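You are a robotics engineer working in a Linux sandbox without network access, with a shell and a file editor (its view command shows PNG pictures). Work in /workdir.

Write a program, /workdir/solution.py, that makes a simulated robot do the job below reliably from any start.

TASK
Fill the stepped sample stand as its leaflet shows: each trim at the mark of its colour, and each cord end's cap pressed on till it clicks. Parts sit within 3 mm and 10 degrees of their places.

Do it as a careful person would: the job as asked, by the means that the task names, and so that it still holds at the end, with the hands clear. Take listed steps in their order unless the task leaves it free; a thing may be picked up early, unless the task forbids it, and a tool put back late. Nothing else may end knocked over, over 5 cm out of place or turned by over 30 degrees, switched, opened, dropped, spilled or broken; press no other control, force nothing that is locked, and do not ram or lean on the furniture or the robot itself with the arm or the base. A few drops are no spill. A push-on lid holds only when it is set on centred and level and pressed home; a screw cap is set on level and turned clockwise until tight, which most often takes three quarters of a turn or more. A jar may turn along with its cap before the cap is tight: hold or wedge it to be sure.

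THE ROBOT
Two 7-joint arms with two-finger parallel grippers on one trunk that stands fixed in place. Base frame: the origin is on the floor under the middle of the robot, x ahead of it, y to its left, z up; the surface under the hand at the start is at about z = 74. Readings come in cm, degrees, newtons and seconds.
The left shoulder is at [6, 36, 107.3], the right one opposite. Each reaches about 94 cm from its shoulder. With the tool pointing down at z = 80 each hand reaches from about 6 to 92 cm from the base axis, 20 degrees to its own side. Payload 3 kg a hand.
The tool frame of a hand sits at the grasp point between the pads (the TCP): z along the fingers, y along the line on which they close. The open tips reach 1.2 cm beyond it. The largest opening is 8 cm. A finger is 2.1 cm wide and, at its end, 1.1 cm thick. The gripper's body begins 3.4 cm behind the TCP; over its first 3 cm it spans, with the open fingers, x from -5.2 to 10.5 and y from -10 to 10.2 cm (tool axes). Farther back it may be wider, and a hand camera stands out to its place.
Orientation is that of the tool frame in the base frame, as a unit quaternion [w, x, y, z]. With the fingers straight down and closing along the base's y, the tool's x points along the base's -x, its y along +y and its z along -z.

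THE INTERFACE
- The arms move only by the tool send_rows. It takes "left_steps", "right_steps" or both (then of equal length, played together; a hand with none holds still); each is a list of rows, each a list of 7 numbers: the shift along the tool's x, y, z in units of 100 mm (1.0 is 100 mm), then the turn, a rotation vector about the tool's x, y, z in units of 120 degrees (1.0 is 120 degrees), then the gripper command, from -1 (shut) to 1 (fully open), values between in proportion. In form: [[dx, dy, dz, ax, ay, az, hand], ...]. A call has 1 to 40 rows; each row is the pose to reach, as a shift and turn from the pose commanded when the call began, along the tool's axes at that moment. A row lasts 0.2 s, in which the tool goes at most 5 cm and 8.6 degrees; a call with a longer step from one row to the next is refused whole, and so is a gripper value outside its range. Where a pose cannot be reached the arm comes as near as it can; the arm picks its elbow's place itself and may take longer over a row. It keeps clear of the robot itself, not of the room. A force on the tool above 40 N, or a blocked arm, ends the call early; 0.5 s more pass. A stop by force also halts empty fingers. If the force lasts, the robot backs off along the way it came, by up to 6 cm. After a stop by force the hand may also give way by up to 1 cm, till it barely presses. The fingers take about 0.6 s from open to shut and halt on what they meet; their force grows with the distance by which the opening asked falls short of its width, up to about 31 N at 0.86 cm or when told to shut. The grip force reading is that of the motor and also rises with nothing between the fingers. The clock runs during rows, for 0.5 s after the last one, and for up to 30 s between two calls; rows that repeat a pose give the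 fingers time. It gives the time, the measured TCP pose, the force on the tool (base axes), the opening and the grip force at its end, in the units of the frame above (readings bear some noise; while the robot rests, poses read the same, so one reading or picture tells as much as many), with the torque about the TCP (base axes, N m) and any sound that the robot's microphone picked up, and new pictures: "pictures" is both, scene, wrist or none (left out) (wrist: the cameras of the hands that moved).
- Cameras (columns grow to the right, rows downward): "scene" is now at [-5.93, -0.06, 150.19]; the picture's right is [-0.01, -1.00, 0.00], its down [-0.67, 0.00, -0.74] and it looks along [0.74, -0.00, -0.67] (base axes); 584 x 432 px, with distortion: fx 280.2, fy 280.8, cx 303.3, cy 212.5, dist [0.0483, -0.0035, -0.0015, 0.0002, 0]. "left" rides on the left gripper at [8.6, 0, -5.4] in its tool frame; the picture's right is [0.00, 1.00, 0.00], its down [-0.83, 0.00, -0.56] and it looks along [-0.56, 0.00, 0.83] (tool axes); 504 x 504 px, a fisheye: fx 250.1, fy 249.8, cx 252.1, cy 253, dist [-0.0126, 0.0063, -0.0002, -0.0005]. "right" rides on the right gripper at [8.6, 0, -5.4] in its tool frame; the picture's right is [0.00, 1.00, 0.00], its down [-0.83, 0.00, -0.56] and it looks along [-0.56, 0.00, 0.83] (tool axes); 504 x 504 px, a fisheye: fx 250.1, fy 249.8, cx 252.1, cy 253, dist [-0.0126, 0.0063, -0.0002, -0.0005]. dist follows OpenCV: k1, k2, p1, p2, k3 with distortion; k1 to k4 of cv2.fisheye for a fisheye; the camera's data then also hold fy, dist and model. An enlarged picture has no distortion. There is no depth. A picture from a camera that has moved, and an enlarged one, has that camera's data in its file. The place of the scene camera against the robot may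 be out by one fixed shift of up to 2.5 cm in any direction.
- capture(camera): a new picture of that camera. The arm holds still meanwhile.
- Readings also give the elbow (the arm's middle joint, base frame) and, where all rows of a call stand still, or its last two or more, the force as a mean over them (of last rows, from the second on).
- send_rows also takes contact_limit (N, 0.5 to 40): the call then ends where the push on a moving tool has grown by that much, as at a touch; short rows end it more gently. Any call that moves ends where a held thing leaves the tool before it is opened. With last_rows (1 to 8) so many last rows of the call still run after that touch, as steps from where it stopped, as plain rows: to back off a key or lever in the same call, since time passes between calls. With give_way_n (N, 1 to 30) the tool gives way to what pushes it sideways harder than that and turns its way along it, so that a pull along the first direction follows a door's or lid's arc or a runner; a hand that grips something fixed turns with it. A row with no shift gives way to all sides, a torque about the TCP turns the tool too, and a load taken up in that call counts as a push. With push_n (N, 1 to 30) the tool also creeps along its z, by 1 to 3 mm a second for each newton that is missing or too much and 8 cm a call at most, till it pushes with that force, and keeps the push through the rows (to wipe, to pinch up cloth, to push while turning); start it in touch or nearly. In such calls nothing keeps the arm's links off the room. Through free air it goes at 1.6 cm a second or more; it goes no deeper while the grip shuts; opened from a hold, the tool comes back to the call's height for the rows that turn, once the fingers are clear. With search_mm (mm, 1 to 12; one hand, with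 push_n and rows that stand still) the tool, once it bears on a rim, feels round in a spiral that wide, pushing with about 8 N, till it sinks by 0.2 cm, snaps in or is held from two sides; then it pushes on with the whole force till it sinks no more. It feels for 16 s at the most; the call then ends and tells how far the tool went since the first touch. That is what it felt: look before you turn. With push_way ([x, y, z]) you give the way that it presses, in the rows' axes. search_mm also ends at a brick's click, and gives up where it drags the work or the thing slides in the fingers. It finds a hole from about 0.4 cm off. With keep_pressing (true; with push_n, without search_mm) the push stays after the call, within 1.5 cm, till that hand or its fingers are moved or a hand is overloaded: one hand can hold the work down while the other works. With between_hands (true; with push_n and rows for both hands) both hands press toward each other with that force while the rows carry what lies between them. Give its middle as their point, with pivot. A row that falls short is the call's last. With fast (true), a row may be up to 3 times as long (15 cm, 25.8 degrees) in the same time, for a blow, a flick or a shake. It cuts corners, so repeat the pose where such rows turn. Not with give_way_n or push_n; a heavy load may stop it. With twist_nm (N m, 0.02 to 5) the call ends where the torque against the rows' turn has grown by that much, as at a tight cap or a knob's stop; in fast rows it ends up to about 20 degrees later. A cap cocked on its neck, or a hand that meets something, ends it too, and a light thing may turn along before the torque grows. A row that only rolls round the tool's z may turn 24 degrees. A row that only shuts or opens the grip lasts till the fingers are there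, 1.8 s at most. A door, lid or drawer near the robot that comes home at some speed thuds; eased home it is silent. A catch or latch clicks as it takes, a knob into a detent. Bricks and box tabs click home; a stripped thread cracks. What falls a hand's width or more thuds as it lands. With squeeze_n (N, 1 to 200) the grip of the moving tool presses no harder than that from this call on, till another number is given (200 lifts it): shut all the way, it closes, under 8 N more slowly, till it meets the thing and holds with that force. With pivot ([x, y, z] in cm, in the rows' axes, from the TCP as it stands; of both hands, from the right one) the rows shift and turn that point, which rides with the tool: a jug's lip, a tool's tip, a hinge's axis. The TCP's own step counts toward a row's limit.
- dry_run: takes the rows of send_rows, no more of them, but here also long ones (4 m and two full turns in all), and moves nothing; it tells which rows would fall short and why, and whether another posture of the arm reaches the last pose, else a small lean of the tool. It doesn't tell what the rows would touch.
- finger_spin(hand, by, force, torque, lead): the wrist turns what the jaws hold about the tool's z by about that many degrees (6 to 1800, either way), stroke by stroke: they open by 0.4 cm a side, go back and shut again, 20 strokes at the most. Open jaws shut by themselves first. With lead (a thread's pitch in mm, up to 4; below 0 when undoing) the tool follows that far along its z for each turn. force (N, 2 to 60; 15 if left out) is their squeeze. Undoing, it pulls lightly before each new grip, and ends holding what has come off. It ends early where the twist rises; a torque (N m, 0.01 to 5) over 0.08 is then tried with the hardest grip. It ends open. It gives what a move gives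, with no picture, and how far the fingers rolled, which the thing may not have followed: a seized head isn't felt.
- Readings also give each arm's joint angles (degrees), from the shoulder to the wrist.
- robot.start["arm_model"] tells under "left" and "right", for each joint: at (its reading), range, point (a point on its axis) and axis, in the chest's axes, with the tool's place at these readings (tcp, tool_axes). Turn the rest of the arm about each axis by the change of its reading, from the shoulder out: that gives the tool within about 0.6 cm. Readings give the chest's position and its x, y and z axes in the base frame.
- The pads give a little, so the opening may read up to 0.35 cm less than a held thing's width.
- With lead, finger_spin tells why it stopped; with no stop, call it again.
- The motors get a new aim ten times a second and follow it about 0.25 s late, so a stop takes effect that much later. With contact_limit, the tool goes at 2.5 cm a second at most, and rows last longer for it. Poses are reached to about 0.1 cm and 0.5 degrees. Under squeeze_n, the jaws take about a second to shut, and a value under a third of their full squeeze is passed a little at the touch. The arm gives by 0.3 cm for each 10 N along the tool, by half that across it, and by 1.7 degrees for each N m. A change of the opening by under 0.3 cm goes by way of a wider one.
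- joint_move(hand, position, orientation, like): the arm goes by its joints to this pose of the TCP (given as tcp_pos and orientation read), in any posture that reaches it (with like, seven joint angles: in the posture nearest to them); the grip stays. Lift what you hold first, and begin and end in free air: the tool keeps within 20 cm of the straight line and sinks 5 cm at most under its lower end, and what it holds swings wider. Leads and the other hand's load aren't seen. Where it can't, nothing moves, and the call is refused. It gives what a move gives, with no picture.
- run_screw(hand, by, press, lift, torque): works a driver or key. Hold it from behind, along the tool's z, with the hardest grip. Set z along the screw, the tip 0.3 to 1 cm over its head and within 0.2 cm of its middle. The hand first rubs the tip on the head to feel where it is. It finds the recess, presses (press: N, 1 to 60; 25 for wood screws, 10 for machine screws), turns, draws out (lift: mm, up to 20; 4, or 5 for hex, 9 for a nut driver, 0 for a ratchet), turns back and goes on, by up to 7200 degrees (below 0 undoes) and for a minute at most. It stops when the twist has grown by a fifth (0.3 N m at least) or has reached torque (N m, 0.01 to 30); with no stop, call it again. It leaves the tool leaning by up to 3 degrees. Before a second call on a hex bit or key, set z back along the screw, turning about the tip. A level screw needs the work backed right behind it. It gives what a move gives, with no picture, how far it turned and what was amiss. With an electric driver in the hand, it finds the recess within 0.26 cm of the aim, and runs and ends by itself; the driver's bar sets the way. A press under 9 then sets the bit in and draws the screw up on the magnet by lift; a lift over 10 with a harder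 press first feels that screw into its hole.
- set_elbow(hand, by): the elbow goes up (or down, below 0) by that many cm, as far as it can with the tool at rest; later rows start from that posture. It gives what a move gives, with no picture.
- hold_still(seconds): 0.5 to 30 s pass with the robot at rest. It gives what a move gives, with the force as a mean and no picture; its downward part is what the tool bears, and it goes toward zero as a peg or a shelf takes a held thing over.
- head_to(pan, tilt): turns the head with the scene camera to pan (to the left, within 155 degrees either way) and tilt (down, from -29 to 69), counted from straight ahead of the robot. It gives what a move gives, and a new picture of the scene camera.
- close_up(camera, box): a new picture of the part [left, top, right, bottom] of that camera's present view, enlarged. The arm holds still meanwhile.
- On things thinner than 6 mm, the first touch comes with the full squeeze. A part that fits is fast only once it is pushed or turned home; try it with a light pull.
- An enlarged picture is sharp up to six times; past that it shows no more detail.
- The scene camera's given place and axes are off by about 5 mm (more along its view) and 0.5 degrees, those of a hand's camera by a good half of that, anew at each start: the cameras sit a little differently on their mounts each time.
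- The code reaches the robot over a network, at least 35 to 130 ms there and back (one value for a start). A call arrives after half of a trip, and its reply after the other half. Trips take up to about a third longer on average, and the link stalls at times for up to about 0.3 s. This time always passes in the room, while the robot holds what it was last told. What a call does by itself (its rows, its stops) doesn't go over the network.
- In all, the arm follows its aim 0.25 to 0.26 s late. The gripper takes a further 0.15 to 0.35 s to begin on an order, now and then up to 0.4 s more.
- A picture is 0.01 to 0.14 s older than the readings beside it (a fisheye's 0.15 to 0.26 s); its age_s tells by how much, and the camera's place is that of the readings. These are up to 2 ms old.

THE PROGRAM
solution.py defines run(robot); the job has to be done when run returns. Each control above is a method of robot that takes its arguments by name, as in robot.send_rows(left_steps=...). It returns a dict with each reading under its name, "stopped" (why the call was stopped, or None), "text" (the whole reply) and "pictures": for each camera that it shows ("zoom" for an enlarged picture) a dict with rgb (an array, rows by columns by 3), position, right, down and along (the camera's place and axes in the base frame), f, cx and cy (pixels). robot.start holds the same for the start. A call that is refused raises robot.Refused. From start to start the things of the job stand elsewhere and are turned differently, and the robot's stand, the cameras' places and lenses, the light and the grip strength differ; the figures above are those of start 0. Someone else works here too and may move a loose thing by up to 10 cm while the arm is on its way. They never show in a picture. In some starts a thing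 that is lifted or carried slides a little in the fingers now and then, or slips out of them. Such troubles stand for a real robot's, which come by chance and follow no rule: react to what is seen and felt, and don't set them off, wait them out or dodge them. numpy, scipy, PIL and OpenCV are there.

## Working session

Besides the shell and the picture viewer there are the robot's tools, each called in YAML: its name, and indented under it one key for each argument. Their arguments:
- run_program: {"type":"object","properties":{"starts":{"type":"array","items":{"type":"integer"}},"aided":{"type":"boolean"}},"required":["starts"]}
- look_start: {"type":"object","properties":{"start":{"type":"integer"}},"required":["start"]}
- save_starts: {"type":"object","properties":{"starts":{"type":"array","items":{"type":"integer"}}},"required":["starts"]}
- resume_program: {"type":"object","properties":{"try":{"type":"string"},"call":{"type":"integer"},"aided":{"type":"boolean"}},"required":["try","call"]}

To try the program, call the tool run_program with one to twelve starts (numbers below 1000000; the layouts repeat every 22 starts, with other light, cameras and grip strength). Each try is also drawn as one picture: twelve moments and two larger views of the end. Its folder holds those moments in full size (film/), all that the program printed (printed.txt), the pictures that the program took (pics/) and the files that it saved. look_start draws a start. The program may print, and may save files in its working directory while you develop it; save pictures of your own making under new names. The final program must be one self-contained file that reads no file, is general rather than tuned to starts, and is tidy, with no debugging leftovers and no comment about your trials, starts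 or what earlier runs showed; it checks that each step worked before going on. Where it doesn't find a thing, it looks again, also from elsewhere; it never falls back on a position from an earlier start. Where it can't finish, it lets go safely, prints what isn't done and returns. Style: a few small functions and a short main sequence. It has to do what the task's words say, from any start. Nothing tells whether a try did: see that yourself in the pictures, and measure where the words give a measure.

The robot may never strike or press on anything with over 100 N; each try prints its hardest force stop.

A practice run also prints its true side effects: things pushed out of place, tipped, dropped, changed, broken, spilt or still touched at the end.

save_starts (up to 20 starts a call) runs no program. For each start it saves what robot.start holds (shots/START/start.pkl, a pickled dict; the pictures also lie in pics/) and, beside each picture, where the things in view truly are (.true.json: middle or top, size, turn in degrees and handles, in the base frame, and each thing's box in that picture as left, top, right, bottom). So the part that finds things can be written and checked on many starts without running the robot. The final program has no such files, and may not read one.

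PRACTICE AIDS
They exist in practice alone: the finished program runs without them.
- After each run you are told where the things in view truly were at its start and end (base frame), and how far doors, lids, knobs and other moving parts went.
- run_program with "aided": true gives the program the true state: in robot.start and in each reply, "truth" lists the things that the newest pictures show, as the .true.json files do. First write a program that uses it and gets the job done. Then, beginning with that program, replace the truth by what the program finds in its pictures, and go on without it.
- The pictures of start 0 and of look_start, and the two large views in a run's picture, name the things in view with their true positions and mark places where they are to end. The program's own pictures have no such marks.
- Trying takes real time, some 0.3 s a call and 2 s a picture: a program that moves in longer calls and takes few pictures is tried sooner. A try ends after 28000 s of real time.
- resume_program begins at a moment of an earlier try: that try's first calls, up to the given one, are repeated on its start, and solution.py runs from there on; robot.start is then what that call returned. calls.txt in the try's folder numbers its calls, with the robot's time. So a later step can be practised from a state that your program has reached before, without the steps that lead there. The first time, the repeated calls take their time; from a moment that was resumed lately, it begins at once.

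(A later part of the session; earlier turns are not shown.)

```bash
cd /workdir; sed -n 820,1200p dev/sol.py
```

```text
        """A part's pose in an enlarged picture, and how well that matches. A held one must not have swung round."""
        centre = placed(guess, part.showing().mean((0, 1)))
        crops = self.crops(arm, [arm.zoom(view, centre, part.width / 2 + 1.5)], part, centre)
        frame, score = fit(crops, part.showing(), guess, slack)
        if part.flat and arm.holds() and score < 0.85:
            pivot = pose((0, 0, part.low))
            swung = [guess @ pivot @ pose(rotation=turn(0, lean, 0)) @ inv(pivot) for lean in (-45, -25, 25, 45)]
            if max(fit(crops, part.shape, start, slack)[1] for start in swung) > max(score + 0.05, 0.75):
                raise Trouble("it has swung in the fingers")
        return frame, score

    # ------------------------------------------------------------ planning

    def obstacles(self, arm, part):
        """Points on the steps and the other parts; for an upset part, which may lie low, also on boards and holders."""
        x, y = np.meshgrid(np.arange(STEP_EDGES[1], STEP_EDGES[3], 0.8), np.linspace(-1, 1, 37) * STAND_HALF_WIDTH)
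        points = [placed(arm.stand, np.c_[x.ravel(), y.ravel(), STEP_HEIGHT * (1 + (x.ravel() > STEP_EDGES[2]))])]
        for other in self.parts:
            own_bell = part.kind == "cap" and other.kind == "bell" and other.colour == part.colour and other.done
            if other is not part and other.pose is not None and (part.stranded or not own_bell):
                points += [placed(other.pose, other.shape * (1, narrow, 1)).reshape(-1, 3)
                           for narrow in ((1, 0.5, 0) if other.flat else (1,))]
            if part.upset and other.kind != "cap" and (part.stranded or other is not part):
                points.append(placed(arm.stand @ other.home, other.holder()))
        return np.vstack(points + (self.woodwork if part.upset else []))

    def merit(self, arm, part, frame, grip, points, play=PLAY):
        """How well a grip suits the hand with the part in that pose: 1 is ample, under 0 too tight."""
        hand, width = frame @ grip, part.span(grip) + play
        reach, twist = arm.spare_reach(hand), heading(hand @ spun(180)) * arm.sign
        if reach < 0 or hand[2, 2] > -0.4 or abs(twist) > 95 and not part.stranded:
            return -np.inf
        board = placed(frame, part.shape)[..., 2].min() - level(arm.stand, placed(frame, part.middle))
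        room = min(clearance(hand, width, points), headroom(hand, width, arm.stand) - np.clip(board, 0, BOARD_HEIGHT))
        awkward = 0.2 * (-100 < twist < -45) if part.stranded else abs(twist) / 500 + max(abs(twist) - 46, 0) / 50
        tried = sum(norm(hand[:3, 3] - past[:3, 3]) < 0.7 and abs(hand[:3, 1] @ past[:3, 1]) > 0.9
                    for past in part.past_grips)
        return min(reach / 1.5, (room - 0.1) / 0.5, 1) - awkward - 0.3 * tried

    def plan(self, part, start, seats, grips):
        """The best way from a pose to one of the seats, given in the stand's frame: (merit, arm, grip, start, seat)."""
        options = []
        for arm in self.arms:
            points = self.obstacles(arm, part)
            for grip, cost in grips:
                (first, source), (second, goal) = (
                    max(((self.merit(arm, part, frame, grip, points), frame) for frame in frames),
                        key=merit_of, default=(-np.inf, start))
                    for frames in (part.alike(start), [arm.stand @ seat for seat in seats]))
                merit = min(first, second) - cost - abs(start[1, 3] - 30 * arm.sign) / 1000
                options.append((merit, arm, grip, source, inv(arm.stand) @ goal))
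        return max(options, key=merit_of)

    def route(self, part):
        """The next move of an upright part: home, or into a free slot from which the other hand can take it home."""
        grips = [(grip_on(part, pitch), abs(pitch - 25) / 200) for pitch in range(16, 54, 2)]
        options = [self.plan(part, part.pose, part.alike(part.home), grips)]
        if options[0][0] < 0 and part.flat:
            for other in self.parts:
                slot = self.arms[0].stand @ other.home
                fits = other.flat and other is not part and other.width >= part.width
                if fits and self.vacant(placed(slot, part.middle)):
                    merit, *way = self.plan(part, part.pose, [other.home], grips)
                    merit = min(merit, self.plan(part, slot, [part.home], grips)[0]) - (other.width - part.width) / 10
                    options.append((merit, *way))
        return max(options, key=merit_of)

    def rescue_stages(self, part):
        """The places, with the grips for them, by way of which a stranded part gets onto its foot, the quickest first:
        the edge of a step, past which the hand can hang down; the open table; there with its top to the robot; or
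        there on its head."""
        stand, points = self.arms[0].stand, self.obstacles(self.arms[0], part)

        def room(seat):
            return clearance(stand @ seat @ grip_on(part, 42), part.width + PLAY, points)

        perches = [pose((STEP_EDGES[step] + (0.35 if part.kind == "D-ring" else 0.85), y, step * STEP_HEIGHT))
                   for step in (1, 0, 2) for y in sorted(range(-10, 11, 2), key=abs)]
        perches = [perch for perch in perches if room(perch) > 0.4]
        sites = [site for site in SITES if room(site) > 0.7]

        def on_table(tilts, yaws=(0, 180)):
            frames = [pose(rotation=turn(0, 0, yaw) @ turn(*tilt, 0)) for tilt in tilts for yaw in yaws]
            resting = [raised(frame, -placed(frame, part.shape)[..., 2].min()) for frame in frames]
            seats = [site @ frame for frame in resting for site in sites]
            return [seat for seat in seats if norm(points - placed(stand @ seat, part.middle), axis=1).min() > 3]

        yield perches, [(side_grip(part, 59), 0)]
        yield on_table([(0, 0), (30, 0), (-30, 0)] if part.flat else [(0, 0)]), face_grips(part, 0)
        yield on_table([(0, 90), (0, 108)], [180]), lying_grips(part)
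        yield on_table([(180, 0)]), face_grips(part, 180)

    def rescue_route(self, part):
        """The next move of a stranded part: by the first stage that has room enough, else by the one with most, or by
        a pinch, which leads to no seat but into the open."""
        options = []
        for seats, grips in self.rescue_stages(part):
            options.append(self.plan(part, part.pose, seats, grips))
            if options[-1][0] > 0.05:
                return options[-1]
        for arm in self.arms:
            points = self.obstacles(arm, part)
            points = points[norm(points - part.pose[:3, 3], axis=1) < 16]
            options += [(self.merit(arm, part, part.pose, grip, points, LEAST_PLAY) - cost, arm, grip, part.pose, None)
                        for grip, cost in pinches(part)]
        return max(options, key=merit_of)

    def next_move(self, part):
        """The route or the rescue of a part; one that stands counts as stranded if the rescue is the safer."""
        if part.stranded:
            return self.rescue_route(part)
        route = self.route(part)
        if route[0] > -0.1 or not part.upset:
            return route
        part.stranded = True
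        rescue = self.rescue_route(part)
        part.stranded = rescue[0] > route[0]
        return rescue if part.stranded else route

    def way_out(self, part):
        """The level way, clear of other things and on one step, after which a hand gets round a part best:
        (merit, arm, way)."""
        body, grips = placed(part.pose, part.shape).reshape(-1, 3), lying_grips(part) + face_grips(part, 0)
        middle, edges = body.mean(0), ConvexHull(body[:, :2]).equations
        arm = self.arms[int(middle[1] < 0)]
        points = self.obstacles(arm, part)

        def outside(spots):
            return (spots[..., :2] @ edges[:, :2].T + edges[:, 2]).max(-1)

        higher = points[points[:, 2] > np.where(outside(points) < 0, body[:, 2].max(), body[:, 2].min() + 0.3)]

        def worth(way):
            room = outside(higher[:, None] - np.linspace(way * 0.4 / norm(way), way, 20)).min(initial=0)
            drop = level(arm.stand, middle) - level(arm.stand, middle + way)
            merit = max(self.merit(arm, part, pose(way) @ part.pose, grip, points) - cost for grip, cost in grips)
            return np.clip(merit, -1, 0.6) + 3 * room - abs(drop) / 2 - way[0] / 30 - norm(way) / 20

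        ways = [turn(0, 0, angle) @ (far, 0, 0) for angle in range(90, 271, 15) for far in (2.5, 5, 8)]
        return max(((worth(way), arm, way) for way in ways), key=merit_of)

    def safe_height(self, arm, part, target, below):
        """The TCP's height for going to a target with something that reaches `below` it."""
        points = self.obstacles(arm, part)
        line = np.linspace(arm.aim[:2, 3], target[:2, 3], 25)
        near = norm(points[:, None, :2] - line, axis=-1).min(1) < (14 if part.stranded else 7)
        return points[near, 2].max(initial=TABLE_Z + 4) + 1.0 + below + 2 * part.stranded

    # ------------------------------------------------------------ moving parts

    def pick(self, arm, part, grip, play):
        """Takes the part, with the fingers opened by that much more than it needs; gives its pose in the hand."""
        arm.span = part.span(grip)
        for _ in range(3):
            hover = raised(part.pose @ grip, HOVER)
            arm.travel(hover, self.safe_height(arm, part, hover, 3), opening=arm.span + play, rest=2)
            guess = part.pose
            part.pose, score = self.close_look(arm, arm.look(), part, guess, (1, 1, 0, 0, 0, 20 * part.flat))
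            if score < 0.45:
                raise Trouble("it is no longer where it was")
            if norm(part.pose[:3, 3] - guess[:3, 3]) < 0.5:
                break
        target = part.pose @ grip
        arm.move(raised(target, HOVER - 0.3), rest=0)
        reached = arm.ease(raised(target, 0.7), 7) and arm.ease(target, 4)
        if arm.pose[2, 3] < target[2, 3] + (0.6 if part.stranded and (play < PLAY or not part.flat) else 0.3):
            arm.move(raised(arm.aim, 0 if reached else 0.06), opening=0, rest=2)
        if not (0.55 * arm.span if part.stranded and part.flat else arm.span - 0.35) < arm.gap < arm.span + 0.35:
            arm.let_go()
            raise Trouble("the fingers did not get round it")
        arm.span = min(arm.span, arm.gap + 0.15)
        if part.sunk and not part.on_stand:
            self.woodwork.append(placed(part.pose, np.minimum(part.holder(), (9, 9, part.sunk))))
        part.sunk, part.on_stand, held = 0.0, False, inv(arm.pose) @ part.pose
        arm.move(raised(arm.aim, 1.2), step=0.15, rest=0)
        return held

    def carry(self, arm, part, held, frame):
        """Brings the held part to a pose."""
        target = frame @ inv(held)
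        if arm.holds():
            arm.travel(target, self.safe_height(arm, part, target, target[2, 3] - frame[2, 3] + 0.5), rest=2)
        if not arm.holds():
            raise Trouble("it slipped out")

    def line_up(self, arm, part, held, seat, sag=0.01):
        """Looks at the held part and the stand together; gives the part's pose in the hand, and that of the seat."""
        aside = arm.sign * (STAND_HALF_WIDTH + 3) - seat[1, 3] if part.colour == "black" else 0
        self.carry(arm, part, held, arm.stand @ pose((0 if part.stranded else -3, aside, part.entry + 1.3)) @ seat)
        view = arm.look()
        goal = self.follow_stand(arm, view, placed(arm.stand, seat[:3, 3])) @ seat
        lean = 4 if part.flat and not part.stranded else 1
        frame, score = self.close_look(arm, view, part, arm.pose @ held, (0.3, 0.05, sag, 1, lean, 1))
        return (inv(arm.pose) @ frame if score > 0.6 else held), goal

    def feel_foot(self, arm, part, held, seat):
        """Touches the mark before a seat with the held part; gives its pose in the hand, put right in height."""
        ground = arm.stand @ pose((-2.2, 0, 0)) @ seat
        self.carry(arm, part, held, raised(ground, 1.8))
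        if not arm.touch_down(0.8, 3.0):
            return held
        frame = arm.pose @ held
        return inv(arm.pose) @ raised(frame, ground[2, 3] - frame[2, 3])

    def lower(self, arm, part, target, feel):
        """Lowers the held part to a pose of the hand, and tells if it is in. At a rim it pushes, goes the way that the
        rim's slope sends it, and may at last feel round."""
        def home():
            miss = arm.pose[:3, 3] - target[:3, 3]
            return "snap" in arm.heard if part.kind == "cap" else miss[2] < 0.2 and norm(miss[:2]) < 0.4

        arm.heard, force, nudge = "", 20 if part.kind == "cap" else 6, np.zeros(3)
        arm.move(raised(target, part.entry + 1.3), step=1.5, rest=0)
        if arm.ease(raised(target, part.entry + 0.45), 6):
            arm.move(raised(target, part.entry + 0.15), raised(target, -1.4), step=0.09, rest=0,
                     contact_limit=min(force, 14))
        if not arm.holds():
            raise Trouble("it slipped out")
        if home():
            return True
        for _ in range(3):
            arm.push(pose(nudge) @ arm.aim, force, rest=5)
            nudge = arm.force * (1, 1, 0) * 0.12 / max(norm(arm.force[:2]), 2)
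            if home():
                break
        if feel and not home():
            arm.push(arm.aim, max(force, 8), rest=5, search_mm=3)
        arm.push(arm.aim, 1, rest=4)
        return home()

    def insert(self, arm, part, held, seat):
        """Carries the held part to a seat and puts it in, aiming anew each time that it stays out."""
        for attempt in range(6):
            if attempt in (2, 4):
                self.view_seat(arm, seat)
            if attempt and part.kind != "cap":
                held = self.feel_foot(arm, part, held, seat)
            held, goal = self.line_up(arm, part, held, seat, 0.2 if attempt and part.kind == "cap" else 0.01)
            if self.lower(arm, part, goal @ inv(held), feel=attempt > 1):
                return
            arm.move(raised(goal @ inv(held), part.entry + 1.3), step=0.2, rest=0)
        raise Trouble("it does not go in")

    def set_down(self, arm, part, held, seat):
        """Carries the held part to a free place, and down till it rests there."""
        held, goal = self.line_up(arm, part, held, seat) if seat[2, 3] >= 0 else (held, arm.stand @ seat)
        self.carry(arm, part, held, raised(goal, 1.5))
        arm.touch_down(0.8, 2.5)

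    def lay_down(self, arm, part):
        """Brings the held part to rest on the open table or, failing that, under where the hand is."""
        points = self.obstacles(arm, part)
        spot = max(((arm.stand @ site)[:3, 3] for site in SITES), key=lambda spot: norm(points - spot, axis=1).min())
        hand = pose(spot + (0, 0, 6)) @ spun(-heading(arm.aim @ spun(180))) @ pose(rotation=arm.aim[:3, :3])
        with suppress(Trouble):
            arm.travel(hand, self.safe_height(arm, part, hand, 5), rest=2)
        arm.touch_down(1, arm.aim[2, 3] - TABLE_Z)

    def drag(self, arm, part, way):
        """Draws a part that no hand can get round into the open, under the tips of the shut fingers."""
        body, points = placed(part.pose, part.shape).reshape(-1, 3), self.obstacles(arm, part)
        top = np.r_[body.mean(0)[:2], body[:, 2].max()]
        hands = [tool(top, yaw, pitch) @ pose((1.05, 0, -1.2)) for yaw in sorted(range(-75, 76, 15), key=abs)
                 for pitch in (15, 30, 42, 50)]
        hand = max(hands, key=lambda hand: min(arm.spare_reach(hand), clearance(hand, 0.2, points), 0.8))
        part.pose, part.drags = None, part.drags + 1
        arm.travel(raised(hand, HOVER), self.safe_height(arm, part, hand, 3), opening=0, rest=2)
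        if arm.touch_down(HOVER - 0.6, HOVER + np.ptp(body[:, 2]) + 0.5):
            arm.push(pose(way) @ arm.aim, 3, give_way_n=4)
        part.whereabouts = arm.aim[:2, 3]
        arm.move(raised(arm.aim, HOVER), step=1.5)

    def view_seat(self, arm, seat):
        """Draws back to where a seat and the marks round it show well; gives the view, and the seat's pose in it."""
        spot = placed(arm.stand, seat[:3, 3])
        arm.travel(tool(spot + (-12, 0, 7), 0, 30), spot[2] + 6, rest=2)
        view = arm.look()
        return view, self.follow_stand(arm, view, spot) @ seat

    def check(self, arm, part, seat):
        """Looks whether the part stands in a seat."""
        view, goal = self.view_seat(arm, seat)
        part.sunk = 0.0 if part.kind == "bead" else part.entry
        frame, score = self.close_look(arm, view, part, goal, (1, 1, 0, 0, 0, 10 * part.flat))
        if score < 0.45 or norm(frame[:3, 3] - goal[:3, 3]) > 0.5:
            raise Trouble("it did not stay in its place")
        part.pose, part.on_stand, part.done = goal, True, norm(seat[:3, 3] - part.home[:3, 3]) < 0.1
        part.whereabouts = goal[:2, 3]

    def clear_out(self, part, merit):
        """Drags a stranded part if that promises a grip of more merit than it has; tells whether it did."""
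        worth, arm, way = self.way_out(part)
        if worth <= (merit if merit > HOPELESS else PINNED):
            return False
        self.drag(self.use(arm), part, way)
        return True

    def shift(self, part):
        """One move of a part. Where it was left is looked at afterwards."""
        merit, arm, grip, source, seat = self.next_move(part)
        if merit < TIGHT and part.stranded and part.drags < DRAGS and self.clear_out(part, merit):
            return
        if merit < HOPELESS:
            raise Trouble("no hand can get at it")
        part.pose = source
        part.past_grips.append(source @ grip)
        held = self.pick(self.use(arm), part, grip, LEAST_PLAY if seat is None or merit < 0 else PLAY)
        try:
            if seat is None:
                self.lay_down(arm, part)
            else:
                (self.set_down if part.stranded else self.insert)(arm, part, held, seat)
        except Trouble:
            if arm.gap > 0.2:
                self.lay_down(arm, part)
            raise
        finally:
            arm.let_go()
            part.whereabouts = arm.aim[:2, 3]
        if part.stranded:
            part.pose, part.upset = None, True
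        else:
            self.check(arm, part, seat)
        part.past_grips.pop()

    # ------------------------------------------------------------ the steps

    def fill(self, kind):
        """Puts in all the parts of a kind: first any that is astray on the stand, then from the nearest on."""
        def waiting():
            return [part for number, part in enumerate(self.parts) if part.kind == kind and not part.done
                    and part.tries < TRIES and (kind != "cap" or self.parts[number - 3].done)]

        def order(part):
            return level(self.arms[0].stand, part.pose[:3, 3]) < TABLE_Z + 1, part.tries, part.pose[0, 3]

        while waiting():
            lost = [part for part in self.parts if part.pose is None and part.tries < TRIES]
            if lost:
                self.find(lost[0])
                continue
            part = min(waiting(), key=order)
            part.tries += 1
            try:
                self.shift(part)
            except Trouble as trouble:
                self.mishap(part, trouble)

    def look_over(self):
        """Looks whether all that was put in is still in its place; what is not gets some more tries."""
        for number, part in enumerate(self.parts):
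            capped = part.kind == "bell" and self.parts[number + 3].done
            try:
                if part.done and not capped:
                    self.check(self.busy, part, part.home)
            except Trouble as trouble:
                self.mishap(part, trouble)
            part.tries = TRIES // 2

    def undone(self):
        return [str(part) for part in self.parts if not part.done]


def run(robot):
    job = Job(robot)
    try:
        job.read_stand()
    except Trouble as trouble:
        print(f"Nothing is put in, as the stand cannot be read: {trouble}")
    for _ in range(2):
        if job.undone():
            for kind in ("D-ring", "slider", "bell", "cap", "bead"):
                job.fill(kind)
            job.look_over()
    with suppress(Trouble):
        job.busy.park()
    if job.undone():
        print("Not in place:", ", ".join(job.undone()))
```

```bash
cd /workdir; cat dev/exp6.py; echo ------; cat dev/exp9.py; echo -----; cat dev/rs2.sh; echo ----; cat dev/dbg.py | head -130
```

```text
import os
_st=int(os.path.basename(os.getcwd()).split('start')[-1]) if 'start' in os.getcwd() else 0
_rng=np.random.default_rng(_st+int(os.path.basename(os.getcwd())[:3])*100 if 'start' in os.getcwd() else 0)
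_MAXTR=18; _pick=Job.pick; _lu=Job.line_up
_DROP=[*map(int,_rng.choice(4,2,replace=False)),int(_rng.integers(4,7)),int(_rng.integers(7,16))]
def _dl(s,arm,part,held,seat,*a):
    k=s.parts.index(part)
    if k in _DROP and not part.stranded:
        _DROP.remove(k); target=arm.stand@pose((-3,0,part.entry+1.3))@seat@inv(held)
        h=s.safe_height(arm,part,target,3); f=min(_rng.uniform(0.15 if _st%2 else 0.6,1.25),1); A=raised(arm.aim,max(h-arm.aim[2,3],0)); way=inv(A)@(raised(target,max(h-target[2,3],0)) if f<1 else target)
        at=lambda f:A@pose(way[:3,3]*f,turn(*rotvec(way)*f))
        if f==1: arm.travel(target,h); arm.move(arm.aim@pose((0,0,0),turn(0,_rng.choice([-1,1])*_rng.uniform(5,15),0)),opening=part.width+1,rest=2)
        else: arm.move(A,at(max(f-.12,0)),rest=0); arm.move(at(f),step=1.2,opening=part.width+1,rest=1)
        arm.move(arm.aim,opening=0,rest=2); _log('DROP',part,'%.2f'%f,arm.pose[:3,3])
    return _lu(s,arm,part,held,seat,*a)
Job.line_up=_dl
------

import os
_st=int(os.path.basename(os.getcwd()).split('start')[-1]) if 'start' in os.getcwd() else 0
_rng=np.random.default_rng(_st+int(os.path.basename(os.getcwd())[:3])*100 if 'start' in os.getcwd() else 0)
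_MAXTR=24; _lu=Job.line_up
_DROP=[*map(int,_rng.choice(4,2,replace=False)),*map(int,4+_rng.choice(3,2,replace=False))]
def _dl(s,arm,part,held,seat,*a):
    k=s.parts.index(part)
    if k in _DROP and not part.stranded:
        _DROP.remove(k); spot=seat.copy(); spot[:3,3]=(_rng.uniform(1.5,min(seat[0,3]-1,10)),np.clip(seat[1,3]+_rng.uniform(-2,6)*arm.sign,-12,12),_rng.uniform(5.5,7) if seat[2,3]>3 else _rng.uniform(4.8,6.3))
        target=arm.stand@spot@inv(held); arm.travel(target,s.safe_height(arm,part,target,3))
        arm.move(arm.aim@pose(_rng.uniform(-1,1,3)*(.5,1.5,.3),turn(_rng.uniform(-12,12),_rng.choice([-1,1])*_rng.uniform(10,20),_rng.uniform(-20,20))),opening=part.width+1,rest=2)
        arm.move(arm.aim,opening=0,rest=2); _log('DROP',part,arm.pose[:3,3])
    return _lu(s,arm,part,held,seat,*a)
Job.line_up=_dl
_fill=Job.fill; Job.fill=lambda s,kind:_fill(s,kind) if kind in('D-ring','slider') else None
_und=Job.undone; Job.undone=lambda s:[x for x in _und(s) if 'ring' in x or 'slider' in x]
Job.look_over=lambda s:[setattr(p,'tries',max(p.tries,TRIES-2) if not p.done and p.flat else p.tries) for p in s.parts]
-----
# compact recovery story
for d in "$@"; do echo "== $d"; grep -h "LAID\|WAYOUT\|DRAG\|DROP\| noted.*FALLEN\|^#[0-9]* rescue\|shift TROUBLE\|Traceback\|end t" $d/dbg.txt | grep -v "shift TROUBLE it slipped" | sed 's/  */ /g; s/\[ /[/g; s/ \]/]/g; s/ | true.*//; s/ from .* to / to /; s/ cam ..//; s/ t [0-9.]*$//; s/shift TROUBLE/!!/' | grep -v " noted" | cut -c1-${W:-100}; done
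----

# ================= DEBUG =================
import pickle as _pk, time as _time, traceback as _tb, functools as _ft
_T0=_time.time(); _LIMIT=3600; _LOGF=None; _N=[0]; _TILES=[]; _REC=[]; _T=[0.0]; _TRUTH=[None]; _DRY=['']
def _log(*a):
    global _LOGF
    if _LOGF is None: _LOGF=open('dbg.txt','w')
    print('#%d'%_N[0],*a,file=_LOGF,flush=True)
np.set_printoptions(precision=2,suppress=True,linewidth=200)
class _Proxy:
    def __init__(s,r): s.r=r; s.start=r.start; s.Refused=r.Refused
    def __getattr__(s,n):
        f=getattr(s.r,n)
        def g(**k):
            if _time.time()-_T0>_LIMIT: _log('TIME ABORT'); raise _Abort()
            r=f(**k); _N[0]+=1; _T[0]=r.get('t',_T[0])
            if r.get('truth'): _TRUTH[0]=r['truth']
            if n=='dry_run': _DRY[0]=r['text'].replace('\n',' '); return r
            h=[l for l in r['text'].splitlines() if l.startswith('heard')]
            if r.get('stopped') or h:
                side='left' if 'left_steps' in k else 'right'
                _log('   stop',side,(r.get('stopped') or '').replace('the force on the tool','F').replace('the commanded pose','cmd').replace('changed by as much as was asked; cmd now lies on the row\'s line, as far along as the tool got','limit')[11:130],h,np.array(r[side+'_tcp_pos']),'F',np.array(r[side+'_ft_force']),'gap',r[side+'_finger_gap'])
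            return r
        return g
def _tile(crop,seen,care,pieces,text):
    im=np.uint8(np.clip(crop.rgb,0,255)); m=np.uint8(np.dstack([seen*255,seen*255,np.maximum(seen*255,(1-care)*150)])*np.where(care>0.5,1,.6)[...,None])
    cs=cv2.findContours(np.uint8(crop.silhouette(pieces)>.5),cv2.RETR_LIST,cv2.CHAIN_APPROX_NONE)[0]; cv2.drawContours(m,cs,-1,(255,0,255))
    t=cv2.resize(np.hstack([im,m]),(280,140),interpolation=cv2.INTER_AREA); cv2.putText(t,text,(2,11),0,.38,(0,255,255)); _TILES.append(t)
_fit=fit; _LAST=[None]
def fit(crops,shape,start,slack,*a):
    r=_fit(crops,shape,start,slack,*a); _LAST[0]=(crops,shape,start,slack,r); return r
def _wrap(cls,name,after):
    f=getattr(cls,name)
    def g(s,*a,**k):
        try: r=f(s,*a,**k)
        except Trouble as e: _log(name,'TROUBLE',e); raise
        after(s,r,*a,**k); return r
    setattr(cls,name,g)
def _cl(s,r,arm,view,part,guess,slack,*a,**k):
    crops,shape,start,_,_=_LAST[0]; D=inv(guess)@r[0]; tag='held' if arm.opening==0 else 'look'
    _log('  ',tag,part,'sc %.2f'%r[1],'d',D[:3,3],rotvec(D).round(1),'at',r[0][:3,3],'gap',arm.gap)
    _tile(*crops[0],placed(r[0],shape),'%d %s %s %.2f'%(_N[0],tag,part.kind,r[1]))
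    c=crops[0][0]; z=_ZOOM[0]; tr=min(_TRUTH[0],key=lambda t:norm(t['centre']-placed(r[0],np.array([0,0,part.shape[...,2].max()/2])))) if _TRUTH[0] else None
    if tr: _log('     true',np.array(tr['centre'])-placed(r[0],np.array([0,0,part.shape[...,2].max()/2])),'tilt',tr['tilt'],'yaw',tr['yaw']+90)
    _REC.append(dict(n=_N[0],tag=tag,kind=part.kind,colour=part.colour,pic={**z.picture,'rgb':cv2.imencode('.png',z.picture['rgb'])[1]},mount=arm.mount,balance=arm.balance,gap=arm.gap,shape=shape,guess=guess,slack=slack,fit=r,tool=arm.pose,stand=arm.stand,local=_LOCAL[0],truth=tr,side=arm.side,
       others=[(p.kind,p.colour,p.pose) for p in s.parts if p is not part],index=s.parts.index(part),colours=s.colours,sunk=part.sunk))
_ZOOM=[None]; _LOCAL=[None]
_wrap(Arm,'zoom',lambda s,r,*a:_ZOOM.__setitem__(0,r))
_wrap(Job,'close_look',_cl)
_wrap(Arm,'calibrate',lambda s,r:_log('cal',s.side,s.mount,s.stand[:3,3],'%.2f'%heading(s.stand)))
def _ss(s,r,v,spot):
    if r is None: _log('   stand NOT SEEN'); _LOCAL[0]=s.stand; return
    _log('   stand',r[:3,3]-s.stand[:3,3],'%.2f'%heading(r),len(see_marks(v,r))); _LOCAL[0]=r
_wrap(Arm,'see_stand',_ss)
_wrap(Job,'lower',lambda s,r,arm,p,T,feel:_log('   LOWER',p,r,arm.pose[:3,3]-T[:3,3],'F',np.array(arm.reply[arm.side+'_ft_force']),arm.heard,[l[-22:] for l in arm.reply['text'].splitlines() if 'first touch' in l],_J(arm)))
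_wrap(Job,'feel_foot',lambda s,r,arm,p,held,seat:_log('   FOOT',(arm.pose@r)[:3,3]-(arm.pose@held)[:3,3]))
_wrap(Job,'survey',lambda s,r,w,c,b,l:_log('survey',w,c,b,'t',_T[0]))
def _tru(p,F):
    if not _TRUTH[0]: return None
    c=placed(F,p.middle); L=[t for t in _TRUTH[0] if p.kind.lower() in t['name']]
    return min(L,key=lambda t:norm(t['centre']-c)) if L else None
def _desc(p,F):
    t=_tru(p,F); c=placed(F,p.middle)
    return '%s tilt %.0f az %.0f hd %.0f'%(c,np.degrees(np.arccos(np.clip(F[2,2],-1,1))),np.degrees(np.arctan2(F[1,2],F[0,2])),heading(F))+(' | true-fit %s tilt %s yaw %s'%(np.array(t['centre'])-c,t['tilt'],t['yaw']) if t else '')
_note=Job.note
def _n(s,M):
    was={m[0] for m in M if m[0].pose is None}; _note(s,M)
    for p,score,F,sunk in M:
        if p in was and p.pose is F: _log('   noted',p,'%.2f'%score,_desc(p,F),'sunk',sunk,'FALLEN'*int(p.stranded))
        elif score>0.55: _log('   unnoted',p,'%.2f'%score,F[:3,3])
Job.note=_n
_INS=[]
def _maw(s,r,arm,views,p,spot):
    _log('   anyway',len(views),p,'%.2f'%r[0],_desc(p,r[1]),'sunk',r[2])
    crops=s.crops(arm,views,p,spot)
    if len(views)==3:
        for c in crops: _tile(*c,placed(r[1],np.maximum(p.shape,[-9,-9,r[2]])),'%d insp %s %.2f'%(_N[0],p.kind,r[0]))
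    if len(views)<3 or len(_INS)>=24: return
    _INS.append(dict(n=_N[0],index=s.parts.index(p),colours=s.colours,spot=spot,r=r,truth=_tru(p,r[1]),stand=arm.stand,mount=arm.mount,balance=arm.balance,side=arm.side,poses=[q.pose for q in s.parts],
        views=[({**v.picture,'rgb':cv2.imencode('.png',v.picture['rgb'])[1]},v.fingers) for v in views]))
    _pk.dump(_INS,open('ins.pkl','wb'))
_wrap(Job,'match_any_way',_maw)
def _rt(tag):
    return lambda s,r,p:_log(tag,p,'%.2f'%r[0],r[1].side,'span %.1f'%p.span(r[2]),'pitch %.0f'%np.degrees(np.arctan2(r[2][0,2],-r[2][2,2])),'cam %+.0f'%(-r[2][1,1]),'from',r[3][:3,3],'%.0f'%heading(r[3]@r[2]@spun(180)),*(('to',r[4][:3,3],'up %.1f'%r[4][2,2],'%.0f'%heading(r[4])) if r[4] is not None else ('to PINCH yaw %.0f down %.0f'%(heading(r[3]@r[2]@spun(180)),np.degrees(np.arccos(min(1,-(r[3]@r[2])[2,2])))),)),'t',_T[0])
_wrap(Job,'route',_rt('route')); _wrap(Job,'rescue_route',_rt('rescue'))
_wrap(Job,'shift',lambda s,r,p:None)
_wrap(Arm,'unwind',lambda s,r,T:_log('   UNWIND',s.side,T[:3,3],'%.0f'%heading(T@spun(180)),'->',s.pose[:3,3],_J(s)))
_wrap(Arm,'go_over',lambda s,r,T,h,o:None if r else _log('   no go',s.side,s.pose[:3,3],T[:3,3],'turn %.0f'%norm(rotvec(inv(s.aim)@T)),_J(s),_DRY[0][-260:] if norm(rotvec(inv(s.aim)@T))<=75 else ''))
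_wrap(Arm,'touch_down',lambda s,r,*a:_log('   touch',r,s.pose[:3,3]))
_wrap(Job,'set_down',lambda s,r,arm,p,held,seat:_log('   SETDOWN',p,_desc(p,arm.pose@held)))
_wrap(Arm,'move',lambda s,r,*a,**k:_log('   grip',s.gap,s.pose[:3,3],'F',np.array(s.reply[s.side+'_ft_force']),_J(s)) if k.get('opening')==0 else None)
_J=lambda s:np.int32(s.reply[s.side+'_joint angles'])
_send=Arm.send
def _s(s,path,options):
    r=_send(s,path,options); e=inv(path[-1])@s.pose
    if options: _log('   guard',r,s.pose[:3,3]-path[-1][:3,3]) if r else None
    elif r and (norm(e[:3,3])>0.8 or norm(rotvec(e))>1.5): _log('   OFF',s.side,s.pose[:3,3]-path[-1][:3,3],rotvec(e),_J(s),[l for l in s.reply['text'].splitlines() if 'reach' in l])
    return r
Arm.send=_s
_TR=[0]; _MAXTR=20
class _Abort(BaseException): pass
def _ti(s,*a):
    Exception.__init__(s,*a); _TR[0]+=1
    if _TR[0]>_MAXTR: _log('ABORT at',*a); raise _Abort()
Trouble.__init__=_ti
_run=run
def run(robot):
    t=_time.time()
    try: _run(_Proxy(robot))
    except _Abort: print('abort')
    except Exception: _log(_tb.format_exc()); print('EXC',_tb.format_exc()[-300:])
    _log('NOTE',[(t['name'],t['centre'],t['yaw'],t['tilt']) for t in _TRUTH[0] or [] if t['tilt']>8]) if _TR[0] else None
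    _log('end t',_T[0],'real %.0f'%(_time.time()-t))
    _pk.dump(_REC,open('rec.pkl','wb'))
    for k in range(0,len(_TILES),30):
        T=_TILES[k:k+30]; T+=[T[0]*0]*(-len(T)%5)
        cv2.imwrite('tiles%d.jpg'%(k//30),np.vstack([np.hstack(T[i:i+5]) for i in range(0,len(T),5)])[...,::-1])
_wrap(Job,'way_out',lambda s,r,p:_log('WAYOUT',p,'%.2f'%r[0],r[1].side,'from',placed(p.pose,p.middle),'way',r[2],'t',_T[0])); _wrap(Job,'drag',lambda s,r,arm,p,w:_log('DRAG',p,'ended',p.whereabouts))
_wrap(Arm,'push',lambda s,r,T,f,**k:_log('   pushed',f,s.pose[:3,3]-T[:3,3],'F',np.array(s.reply[s.side+'_ft_force'])))
_wrap(Job,'lay_down',lambda s,r,arm,p:_log('LAID',p,arm.pose[:3,3],'gap',arm.gap))
```

```bash
cd /workdir; sed 's/^_DROP=.*/_DROP=[int(_rng.integers(7,10)),int(_rng.integers(10,13)),int(_rng.integers(13,16))]/' dev/exp6.py > dev/exp10.py; cat dev/sol.py dev/dbg.py dev/exp10.py > solution.py; python -c "import ast;ast.parse(open('solution.py').read())"
```

```text
(no output)
```

run_program:
  starts: [2,3,6,9,12,15]

```text
start 2: the program ran to its end; ended at 1102 s after 762 calls; force stops 0; side effects: none; picture: runs/038_start2/film.png
truly, at the start (base frame, cm): d-ring middle [60.3, 24.5, 76.2], turned -87.0 degrees; d-ring middle [70.3, 32.6, 76.3], turned -87.0 degrees; d-ring middle [75.8, 25.3, 76.4], turned -87.0 degrees; d-ring middle [59.9, 32.1, 76.6], turned -87.0 degrees; strap slider middle [70.6, 25.0, 76.3], turned -87.0 degrees; strap slider middle [65.1, 32.4, 76.3], turned -87.0 degrees; strap slider middle [75.5, 32.9, 76.3], turned -87.0 degrees; cord end bell middle [71.2, -30.5, 76.2], turned -108.0 degrees; cord end bell middle [74.4, -20.6, 76.2], turned -108.0 degrees; cord end bell middle [72.8, -25.6, 76.2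], turned -108.0 degrees; cord bead middle [62.2, -4.5, 75.1], turned -110.0 degrees; cord bead middle [65.4, 14.0, 75.1], turned -68.0 degrees; cord bead middle [65.0, 7.1, 75.1], turned -126.0 degrees; cord end cap middle [66.7, -23.6, 75.8], turned -108.0 degrees; cord end cap middle [65.1, -28.6, 75.8], turned -108.0 degrees; cord end cap middle [68.3, -18.7, 75.8], turned -108.0 degrees
truly, at the end (base frame, cm): d-ring middle [88.7, 12.8, 80.1], turned -91.0 degrees; d-ring middle [88.7, 6.4, 80.2], turned -90.0 degrees; d-ring middle [88.7, -0.6, 80.3], turned -90.0 degrees; d-ring middle [88.7, -8.3, 80.5], turned -90.0 degrees; strap slider middle [83.2, 10.8, 78.6], turned -90.0 degrees; strap slider middle [83.2, 2.3, 78.6], turned -90.0 degrees; strap slider middle [83.2, -6.7, 78.6], turned -90.0 degrees; cord end bell middle [77.3, 14.0, 76.9], turned -135.0 degrees; cord end bell middle [77.3, 9.2, 76.9], turned -78.0 degrees; cord end bell middle [77.3, 4.3, 76.9], turned -109.0 degrees; cord bead middle [77.3, -0.8, 76.7], turned -77.0 degrees; cord bead middle [77.3, -5.7, 76.7], turned -82.0 degrees; cord bead middle [77.3, -10.4, 76.7], turned -126.0 degrees; cord end cap middle [77.3, 14.0, 78.6], turned -113.0 degrees; cord end cap middle [77.3, 9.2, 78.6], turned -108.0 degrees; cord end cap middle [77.3, 4.3, 78.6], turned -109.0 degrees
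red bell: it slipped out
red cap: it slipped out
green bead: it slipped out

start 3: the program ran to its end; ended at 1276 s after 986 calls; force stops 0; side effects: sample bell blue on the floor; picture: runs/038_start3/film.png
truly, at the start (base frame, cm): d-ring middle [69.3, 34.7, 76.2], turned -120.0 degrees; d-ring middle [82.1, 36.0, 76.3], turned -120.0 degrees; d-ring middle [82.7, 26.9, 76.4], turned -120.0 degrees; d-ring middle [73.1, 41.3, 76.6], turned -120.0 degrees; strap slider middle [78.2, 29.5, 76.3], turned -120.0 degrees; strap slider middle [77.6, 38.7, 76.3], turned -120.0 degrees; strap slider middle [86.6, 33.4, 76.3], turned -120.0 degrees; cord end bell middle [82.2, -36.1, 76.2], turned -113.0 degrees; cord end bell middle [86.3, -26.5, 76.2], turned -113.0 degrees; cord end bell middle [84.3, -31.3, 76.2], turned -113.0 degrees; cord bead middle [65.4, -5.3, 75.1], turned -78.0 degrees; cord bead middle [67.3, 15.7, 75.1], turned -115.0 degrees; cord bead middle [66.1, -0.7, 75.1], turned -65.0 degrees; cord end cap middle [78.4, -28.8, 75.8], turned -113.0 degrees; cord end cap middle [76.3, -33.6, 75.8], turned -113.0 degrees; cord end cap middle [80.4, -24.0, 75.8], turned -113.0 degrees
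truly, at the end (base frame, cm): d-ring middle [88.7, 12.8, 80.1], turned -90.0 degrees; d-ring middle [88.7, 6.4, 80.2], turned -90.0 degrees; d-ring middle [88.7, -0.6, 80.3], turned -90.0 degrees; d-ring middle [88.7, -8.2, 80.5], turned -90.0 degrees; strap slider middle [83.2, 10.8, 78.6], turned -90.0 degrees; strap slider middle [83.2, 2.4, 78.6], turned -90.0 degrees; strap slider middle [83.2, -6.6, 78.6], turned -90.0 degrees; cord end bell middle [77.3, 13.9, 76.9], turned -105.0 degrees; cord end bell middle [77.3, 4.4, 76.9], turned -114.0 degrees; cord bead middle [77.3, -0.8, 76.7], turned -56.0 degrees; cord bead middle [77.3, -5.6, 76.7], turned -123.0 degrees; cord bead middle [77.2, -10.4, 76.7], turned -27.0 degrees; cord end cap middle [77.3, 13.9, 78.6], turned -110.0 degrees; cord end cap middle [76.3, -33.6, 75.8], turned -113.0 degrees; cord end cap middle [77.3, 4.4, 78.6], turned -115.0 degrees; trim board middle [77.9, 34.1, 74.8], turned -120.0 degrees
blue bell: it slipped out
blue bell: it slipped out
blue bell: it is not to be seen
green bead: it slipped out
blue bell: it is not to be seen
Not in place: blue bell, blue cap

start 6: the program ran to its end; ended at 1388 s after 989 calls; force stops 0; side effects: none; picture: runs/038_start6/film.png
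truly, at the start (base frame, cm): d-ring middle [68.6, 23.6, 76.2], turned -55.0 degrees; d-ring middle [72.9, 35.8, 76.3], turned -55.0 degrees; d-ring middle [81.5, 32.5, 76.4], turned -55.0 degrees; d-ring middle [64.3, 29.8, 76.6], turned -55.0 degrees; strap slider middle [77.2, 29.5, 76.3], turned -55.0 degrees; strap slider middle [68.6, 32.8, 76.3], turned -55.0 degrees; strap slider middle [77.1, 38.7, 76.3], turned -55.0 degrees; cord end bell middle [82.8, -31.0, 76.2], turned -121.0 degrees; cord end bell middle [88.2, -22.1, 76.2], turned -121.0 degrees; cord end bell middle [85.5, -26.6, 76.2], turned -121.0 degrees; cord bead middle [61.5, 1.4, 75.1], turned -125.0 degrees; cord bead middle [68.1, 15.1, 75.1], turned -61.0 degrees; cord bead middle [69.4, -7.5, 75.1], turned -109.0 degrees; cord end cap middle [80.0, -23.3, 75.8], turned -121.0 degrees; cord end cap middle [77.3, -27.8, 75.8], turned -121.0 degrees; cord end cap middle [82.7, -18.8, 75.8], turned -121.0 degrees
truly, at the end (base frame, cm): d-ring middle [88.7, 12.8, 80.1], turned -90.0 degrees; d-ring middle [88.7, 6.3, 80.2], turned 90.0 degrees; d-ring middle [88.7, -0.6, 80.3], turned -90.0 degrees; d-ring middle [88.7, -8.2, 80.5], turned -90.0 degrees; strap slider middle [83.2, 10.8, 78.6], turned -90.0 degrees; strap slider middle [83.2, 2.3, 78.6], turned -90.0 degrees; strap slider middle [83.2, -6.7, 78.6], turned -90.0 degrees; cord end bell middle [77.3, 13.9, 76.9], turned -72.0 degrees; cord end bell middle [77.3, 9.2, 76.9], turned -98.0 degrees; cord end bell middle [77.3, 4.4, 76.9], turned -121.0 degrees; cord bead middle [77.3, -0.9, 76.7], turned -60.0 degrees; cord bead middle [77.2, -5.6, 76.7], turned -52.0 degrees; cord bead middle [77.3, -10.5, 76.7], turned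 -113.0 degrees; cord end cap middle [77.3, 13.9, 78.6], turned -97.0 degrees; cord end cap middle [77.3, 9.2, 78.6], turned -122.0 degrees; cord end cap middle [77.3, 4.4, 78.6], turned -121.0 degrees
red D-ring: it slipped out
red D-ring: the fingers did not get round it
red D-ring: the fingers did not get round it
red D-ring: the fingers did not get round it
red D-ring: the fingers did not get round it
red bell: it slipped out
red cap: it slipped out
green bead: it is no longer where it was
orange bead: it slipped out

start 9: the program ran to its end; ended at 1173 s after 789 calls; force stops 0; side effects: none; picture: runs/038_start9/film.png
truly, at the start (base frame, cm): d-ring middle [60.5, 28.2, 76.2], turned -99.0 degrees; d-ring middle [71.9, 34.1, 76.3], turned -99.0 degrees; d-ring middle [75.9, 25.8, 76.4], turned -99.0 degrees; d-ring middle [61.7, 35.7, 76.6], turned -99.0 degrees; strap slider middle [70.7, 26.6, 76.3], turned -99.0 degrees; strap slider middle [66.8, 34.9, 76.3], turned -99.0 degrees; strap slider middle [77.1, 33.3, 76.3], turned -99.0 degrees; cord end bell middle [83.9, -31.6, 76.2], turned -118.0 degrees; cord end bell middle [88.8, -22.4, 76.2], turned -118.0 degrees; cord end bell middle [86.4, -27.0, 76.2], turned -118.0 degrees; cord bead middle [66.2, -10.1, 75.1], turned -57.0 degrees; cord bead middle [65.5, 7.6, 75.1], turned -129.0 degrees; cord bead middle [65.0, 0.1, 75.1], turned -76.0 degrees; cord end cap middle [80.7, -24.0, 75.8], turned -118.0 degrees; cord end cap middle [78.3, -28.6, 75.8], turned -118.0 degrees; cord end cap middle [83.2, -19.4, 75.8], turned -118.0 degrees
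truly, at the end (base frame, cm): d-ring middle [88.7, 12.8, 80.1], turned -90.0 degrees; d-ring middle [88.7, 6.3, 80.2], turned -90.0 degrees; d-ring middle [88.7, -0.7, 80.3], turned -90.0 degrees; d-ring middle [88.7, -8.2, 80.5], turned -90.0 degrees; strap slider middle [83.2, 10.7, 78.6], turned -91.0 degrees; strap slider middle [83.2, 2.3, 78.6], turned -90.0 degrees; strap slider middle [83.2, -6.6, 78.6], turned -90.0 degrees; cord end bell middle [77.3, 14.0, 76.9], turned -111.0 degrees; cord end bell middle [77.3, 9.2, 76.9], turned -50.0 degrees; cord end bell middle [77.3, 4.4, 76.9], turned -118.0 degrees; cord bead middle [77.3, -0.8, 76.7], turned -35.0 degrees; cord bead middle [77.3, -5.7, 76.7], turned -90.0 degrees; cord bead middle [77.2, -10.4, 76.7], turned -63.0 degrees; cord end cap middle [77.3, 14.0, 78.6], turned -110.0 degrees; cord end cap middle [77.3, 9.2, 78.6], turned 78.0 degrees; cord end cap middle [77.3, 4.4, 78.6], turned -118.0 degrees
blue bell: it slipped out
blue cap: it slipped out
purple bead: it slipped out

start 12: the program ran to its end; ended at 1183 s after 829 calls; force stops 0; side effects: none; picture: runs/038_start12/film.png
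truly, at the start (base frame, cm): d-ring middle [68.6, 30.3, 76.2], turned -95.0 degrees; d-ring middle [79.7, 36.9, 76.3], turned -95.0 degrees; d-ring middle [84.1, 28.8, 76.4], turned -95.0 degrees; d-ring middle [69.3, 37.8, 76.6], turned -95.0 degrees; strap slider middle [79.0, 29.3, 76.3], turned -95.0 degrees; strap slider middle [74.5, 37.4, 76.3], turned -95.0 degrees; strap slider middle [84.8, 36.4, 76.3], turned -95.0 degrees; cord end bell middle [84.4, -32.6, 76.2], turned -85.0 degrees; cord end bell middle [83.5, -22.3, 76.2], turned -85.0 degrees; cord end bell middle [84.0, -27.4, 76.2], turned -85.0 degrees; cord bead middle [71.3, -16.6, 75.1], turned -104.0 degrees; cord bead middle [69.6, -2.3, 75.1], turned -70.0 degrees; cord bead middle [66.4, 8.0, 75.1], turned -63.0 degrees; cord end cap middle [77.6, -27.9, 75.8], turned -85.0 degrees; cord end cap middle [78.0, -33.1, 75.8], turned -85.0 degrees; cord end cap middle [77.2, -22.8, 75.8], turned -85.0 degrees
truly, at the end (base frame, cm): d-ring middle [88.7, -0.6, 80.3], turned -90.0 degrees; d-ring middle [88.7, -8.2, 80.5], turned -90.0 degrees; strap slider middle [83.2, 10.9, 78.6], turned -91.0 degrees; strap slider middle [83.2, 2.5, 78.6], turned -90.0 degrees; strap slider middle [83.2, -6.6, 78.6], turned -90.0 degrees; cord end bell middle [77.4, 14.0, 76.9], turned -78.0 degrees; cord end bell middle [77.3, 9.2, 76.9], turned -99.0 degrees; cord end bell middle [77.3, 4.4, 76.9], turned -85.0 degrees; cord bead middle [77.3, -0.8, 76.7], turned -89.0 degrees; cord bead middle [77.3, -5.5, 76.7], turned -18.0 degrees; cord bead middle [77.3, -10.4, 76.7], turned -65.0 degrees; cord end cap middle [77.4, 14.0, 78.6], turned -104.0 degrees; cord end cap middle [77.3, 9.2, 78.6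], turned -71.0 degrees; cord end cap middle [77.3, 4.4, 78.6], turned -87.0 degrees; trim board middle [76.7, 33.3, 74.8], turned -96.0 degrees; cord end board middle [80.8, -27.7, 74.7], turned -85.0 degrees
blue bell: it slipped out
red cap: it slipped out
orange bead: it slipped out
orange bead: it is no longer where it was

start 15: the program ran to its end; ended at 950 s after 659 calls; force stops 0; side effects: none; picture: runs/038_start15/film.png
truly, at the start (base frame, cm): d-ring middle [65.0, 24.8, 76.2], turned -69.0 degrees; d-ring middle [72.1, 35.6, 76.3], turned -69.0 degrees; d-ring middle [79.6, 30.3, 76.4], turned -69.0 degrees; d-ring middle [62.3, 31.9, 76.6], turned -69.0 degrees; strap slider middle [74.8, 28.5, 76.3], turned -69.0 degrees; strap slider middle [67.2, 33.8, 76.3], turned -69.0 degrees; strap slider middle [77.0, 37.4, 76.3], turned -69.0 degrees; cord end bell middle [79.2, -32.9, 76.2], turned -99.0 degrees; cord end bell middle [80.9, -22.6, 76.2], turned -99.0 degrees; cord end bell middle [80.0, -27.7, 76.2], turned -99.0 degrees; cord bead middle [77.1, -16.0, 75.1], turned -96.0 degrees; cord bead middle [66.3, 10.2, 75.1], turned -68.0 degrees; cord bead middle [64.8, 1.3, 75.1], turned -95.0 degrees; cord end cap middle [73.7, -26.7, 75.8], turned -99.0 degrees; cord end cap middle [72.8, -31.8, 75.8], turned -99.0 degrees; cord end cap middle [74.5, -21.6, 75.8], turned -99.0 degrees
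truly, at the end (base frame, cm): d-ring middle [88.7, 12.8, 80.1], turned -90.0 degrees; d-ring middle [88.7, 6.3, 80.2], turned -90.0 degrees; d-ring middle [88.7, -0.6, 80.3], turned -90.0 degrees; d-ring middle [88.7, -8.3, 80.5], turned -90.0 degrees; strap slider middle [83.2, 10.7, 78.6], turned -90.0 degrees; strap slider middle [83.2, 2.3, 78.6], turned -90.0 degrees; strap slider middle [83.2, -6.7, 78.6], turned -90.0 degrees; cord end bell middle [77.3, 14.0, 76.9], turned -91.0 degrees; cord end bell middle [77.3, 9.2, 76.9], turned 6.0 degrees; cord end bell middle [77.3, 4.4, 76.9], turned -100.0 degrees; cord bead middle [77.3, -0.9, 76.7], turned -112.0 degrees; cord bead middle [77.4, -5.6, 76.7], turned -49.0 degrees; cord bead middle [77.3, -10.5, 76.7], turned -98.0 degrees; cord end cap middle [77.3, 14.0, 78.6], turned -74.0 degrees; cord end cap middle [77.3, 9.2, 78.6], turned -97.0 degrees; cord end cap middle [77.3, 4.4, 78.6], turned -78.0 degrees
blue bell: it slipped out
yellow cap: it slipped out
orange bead: it slipped out
```

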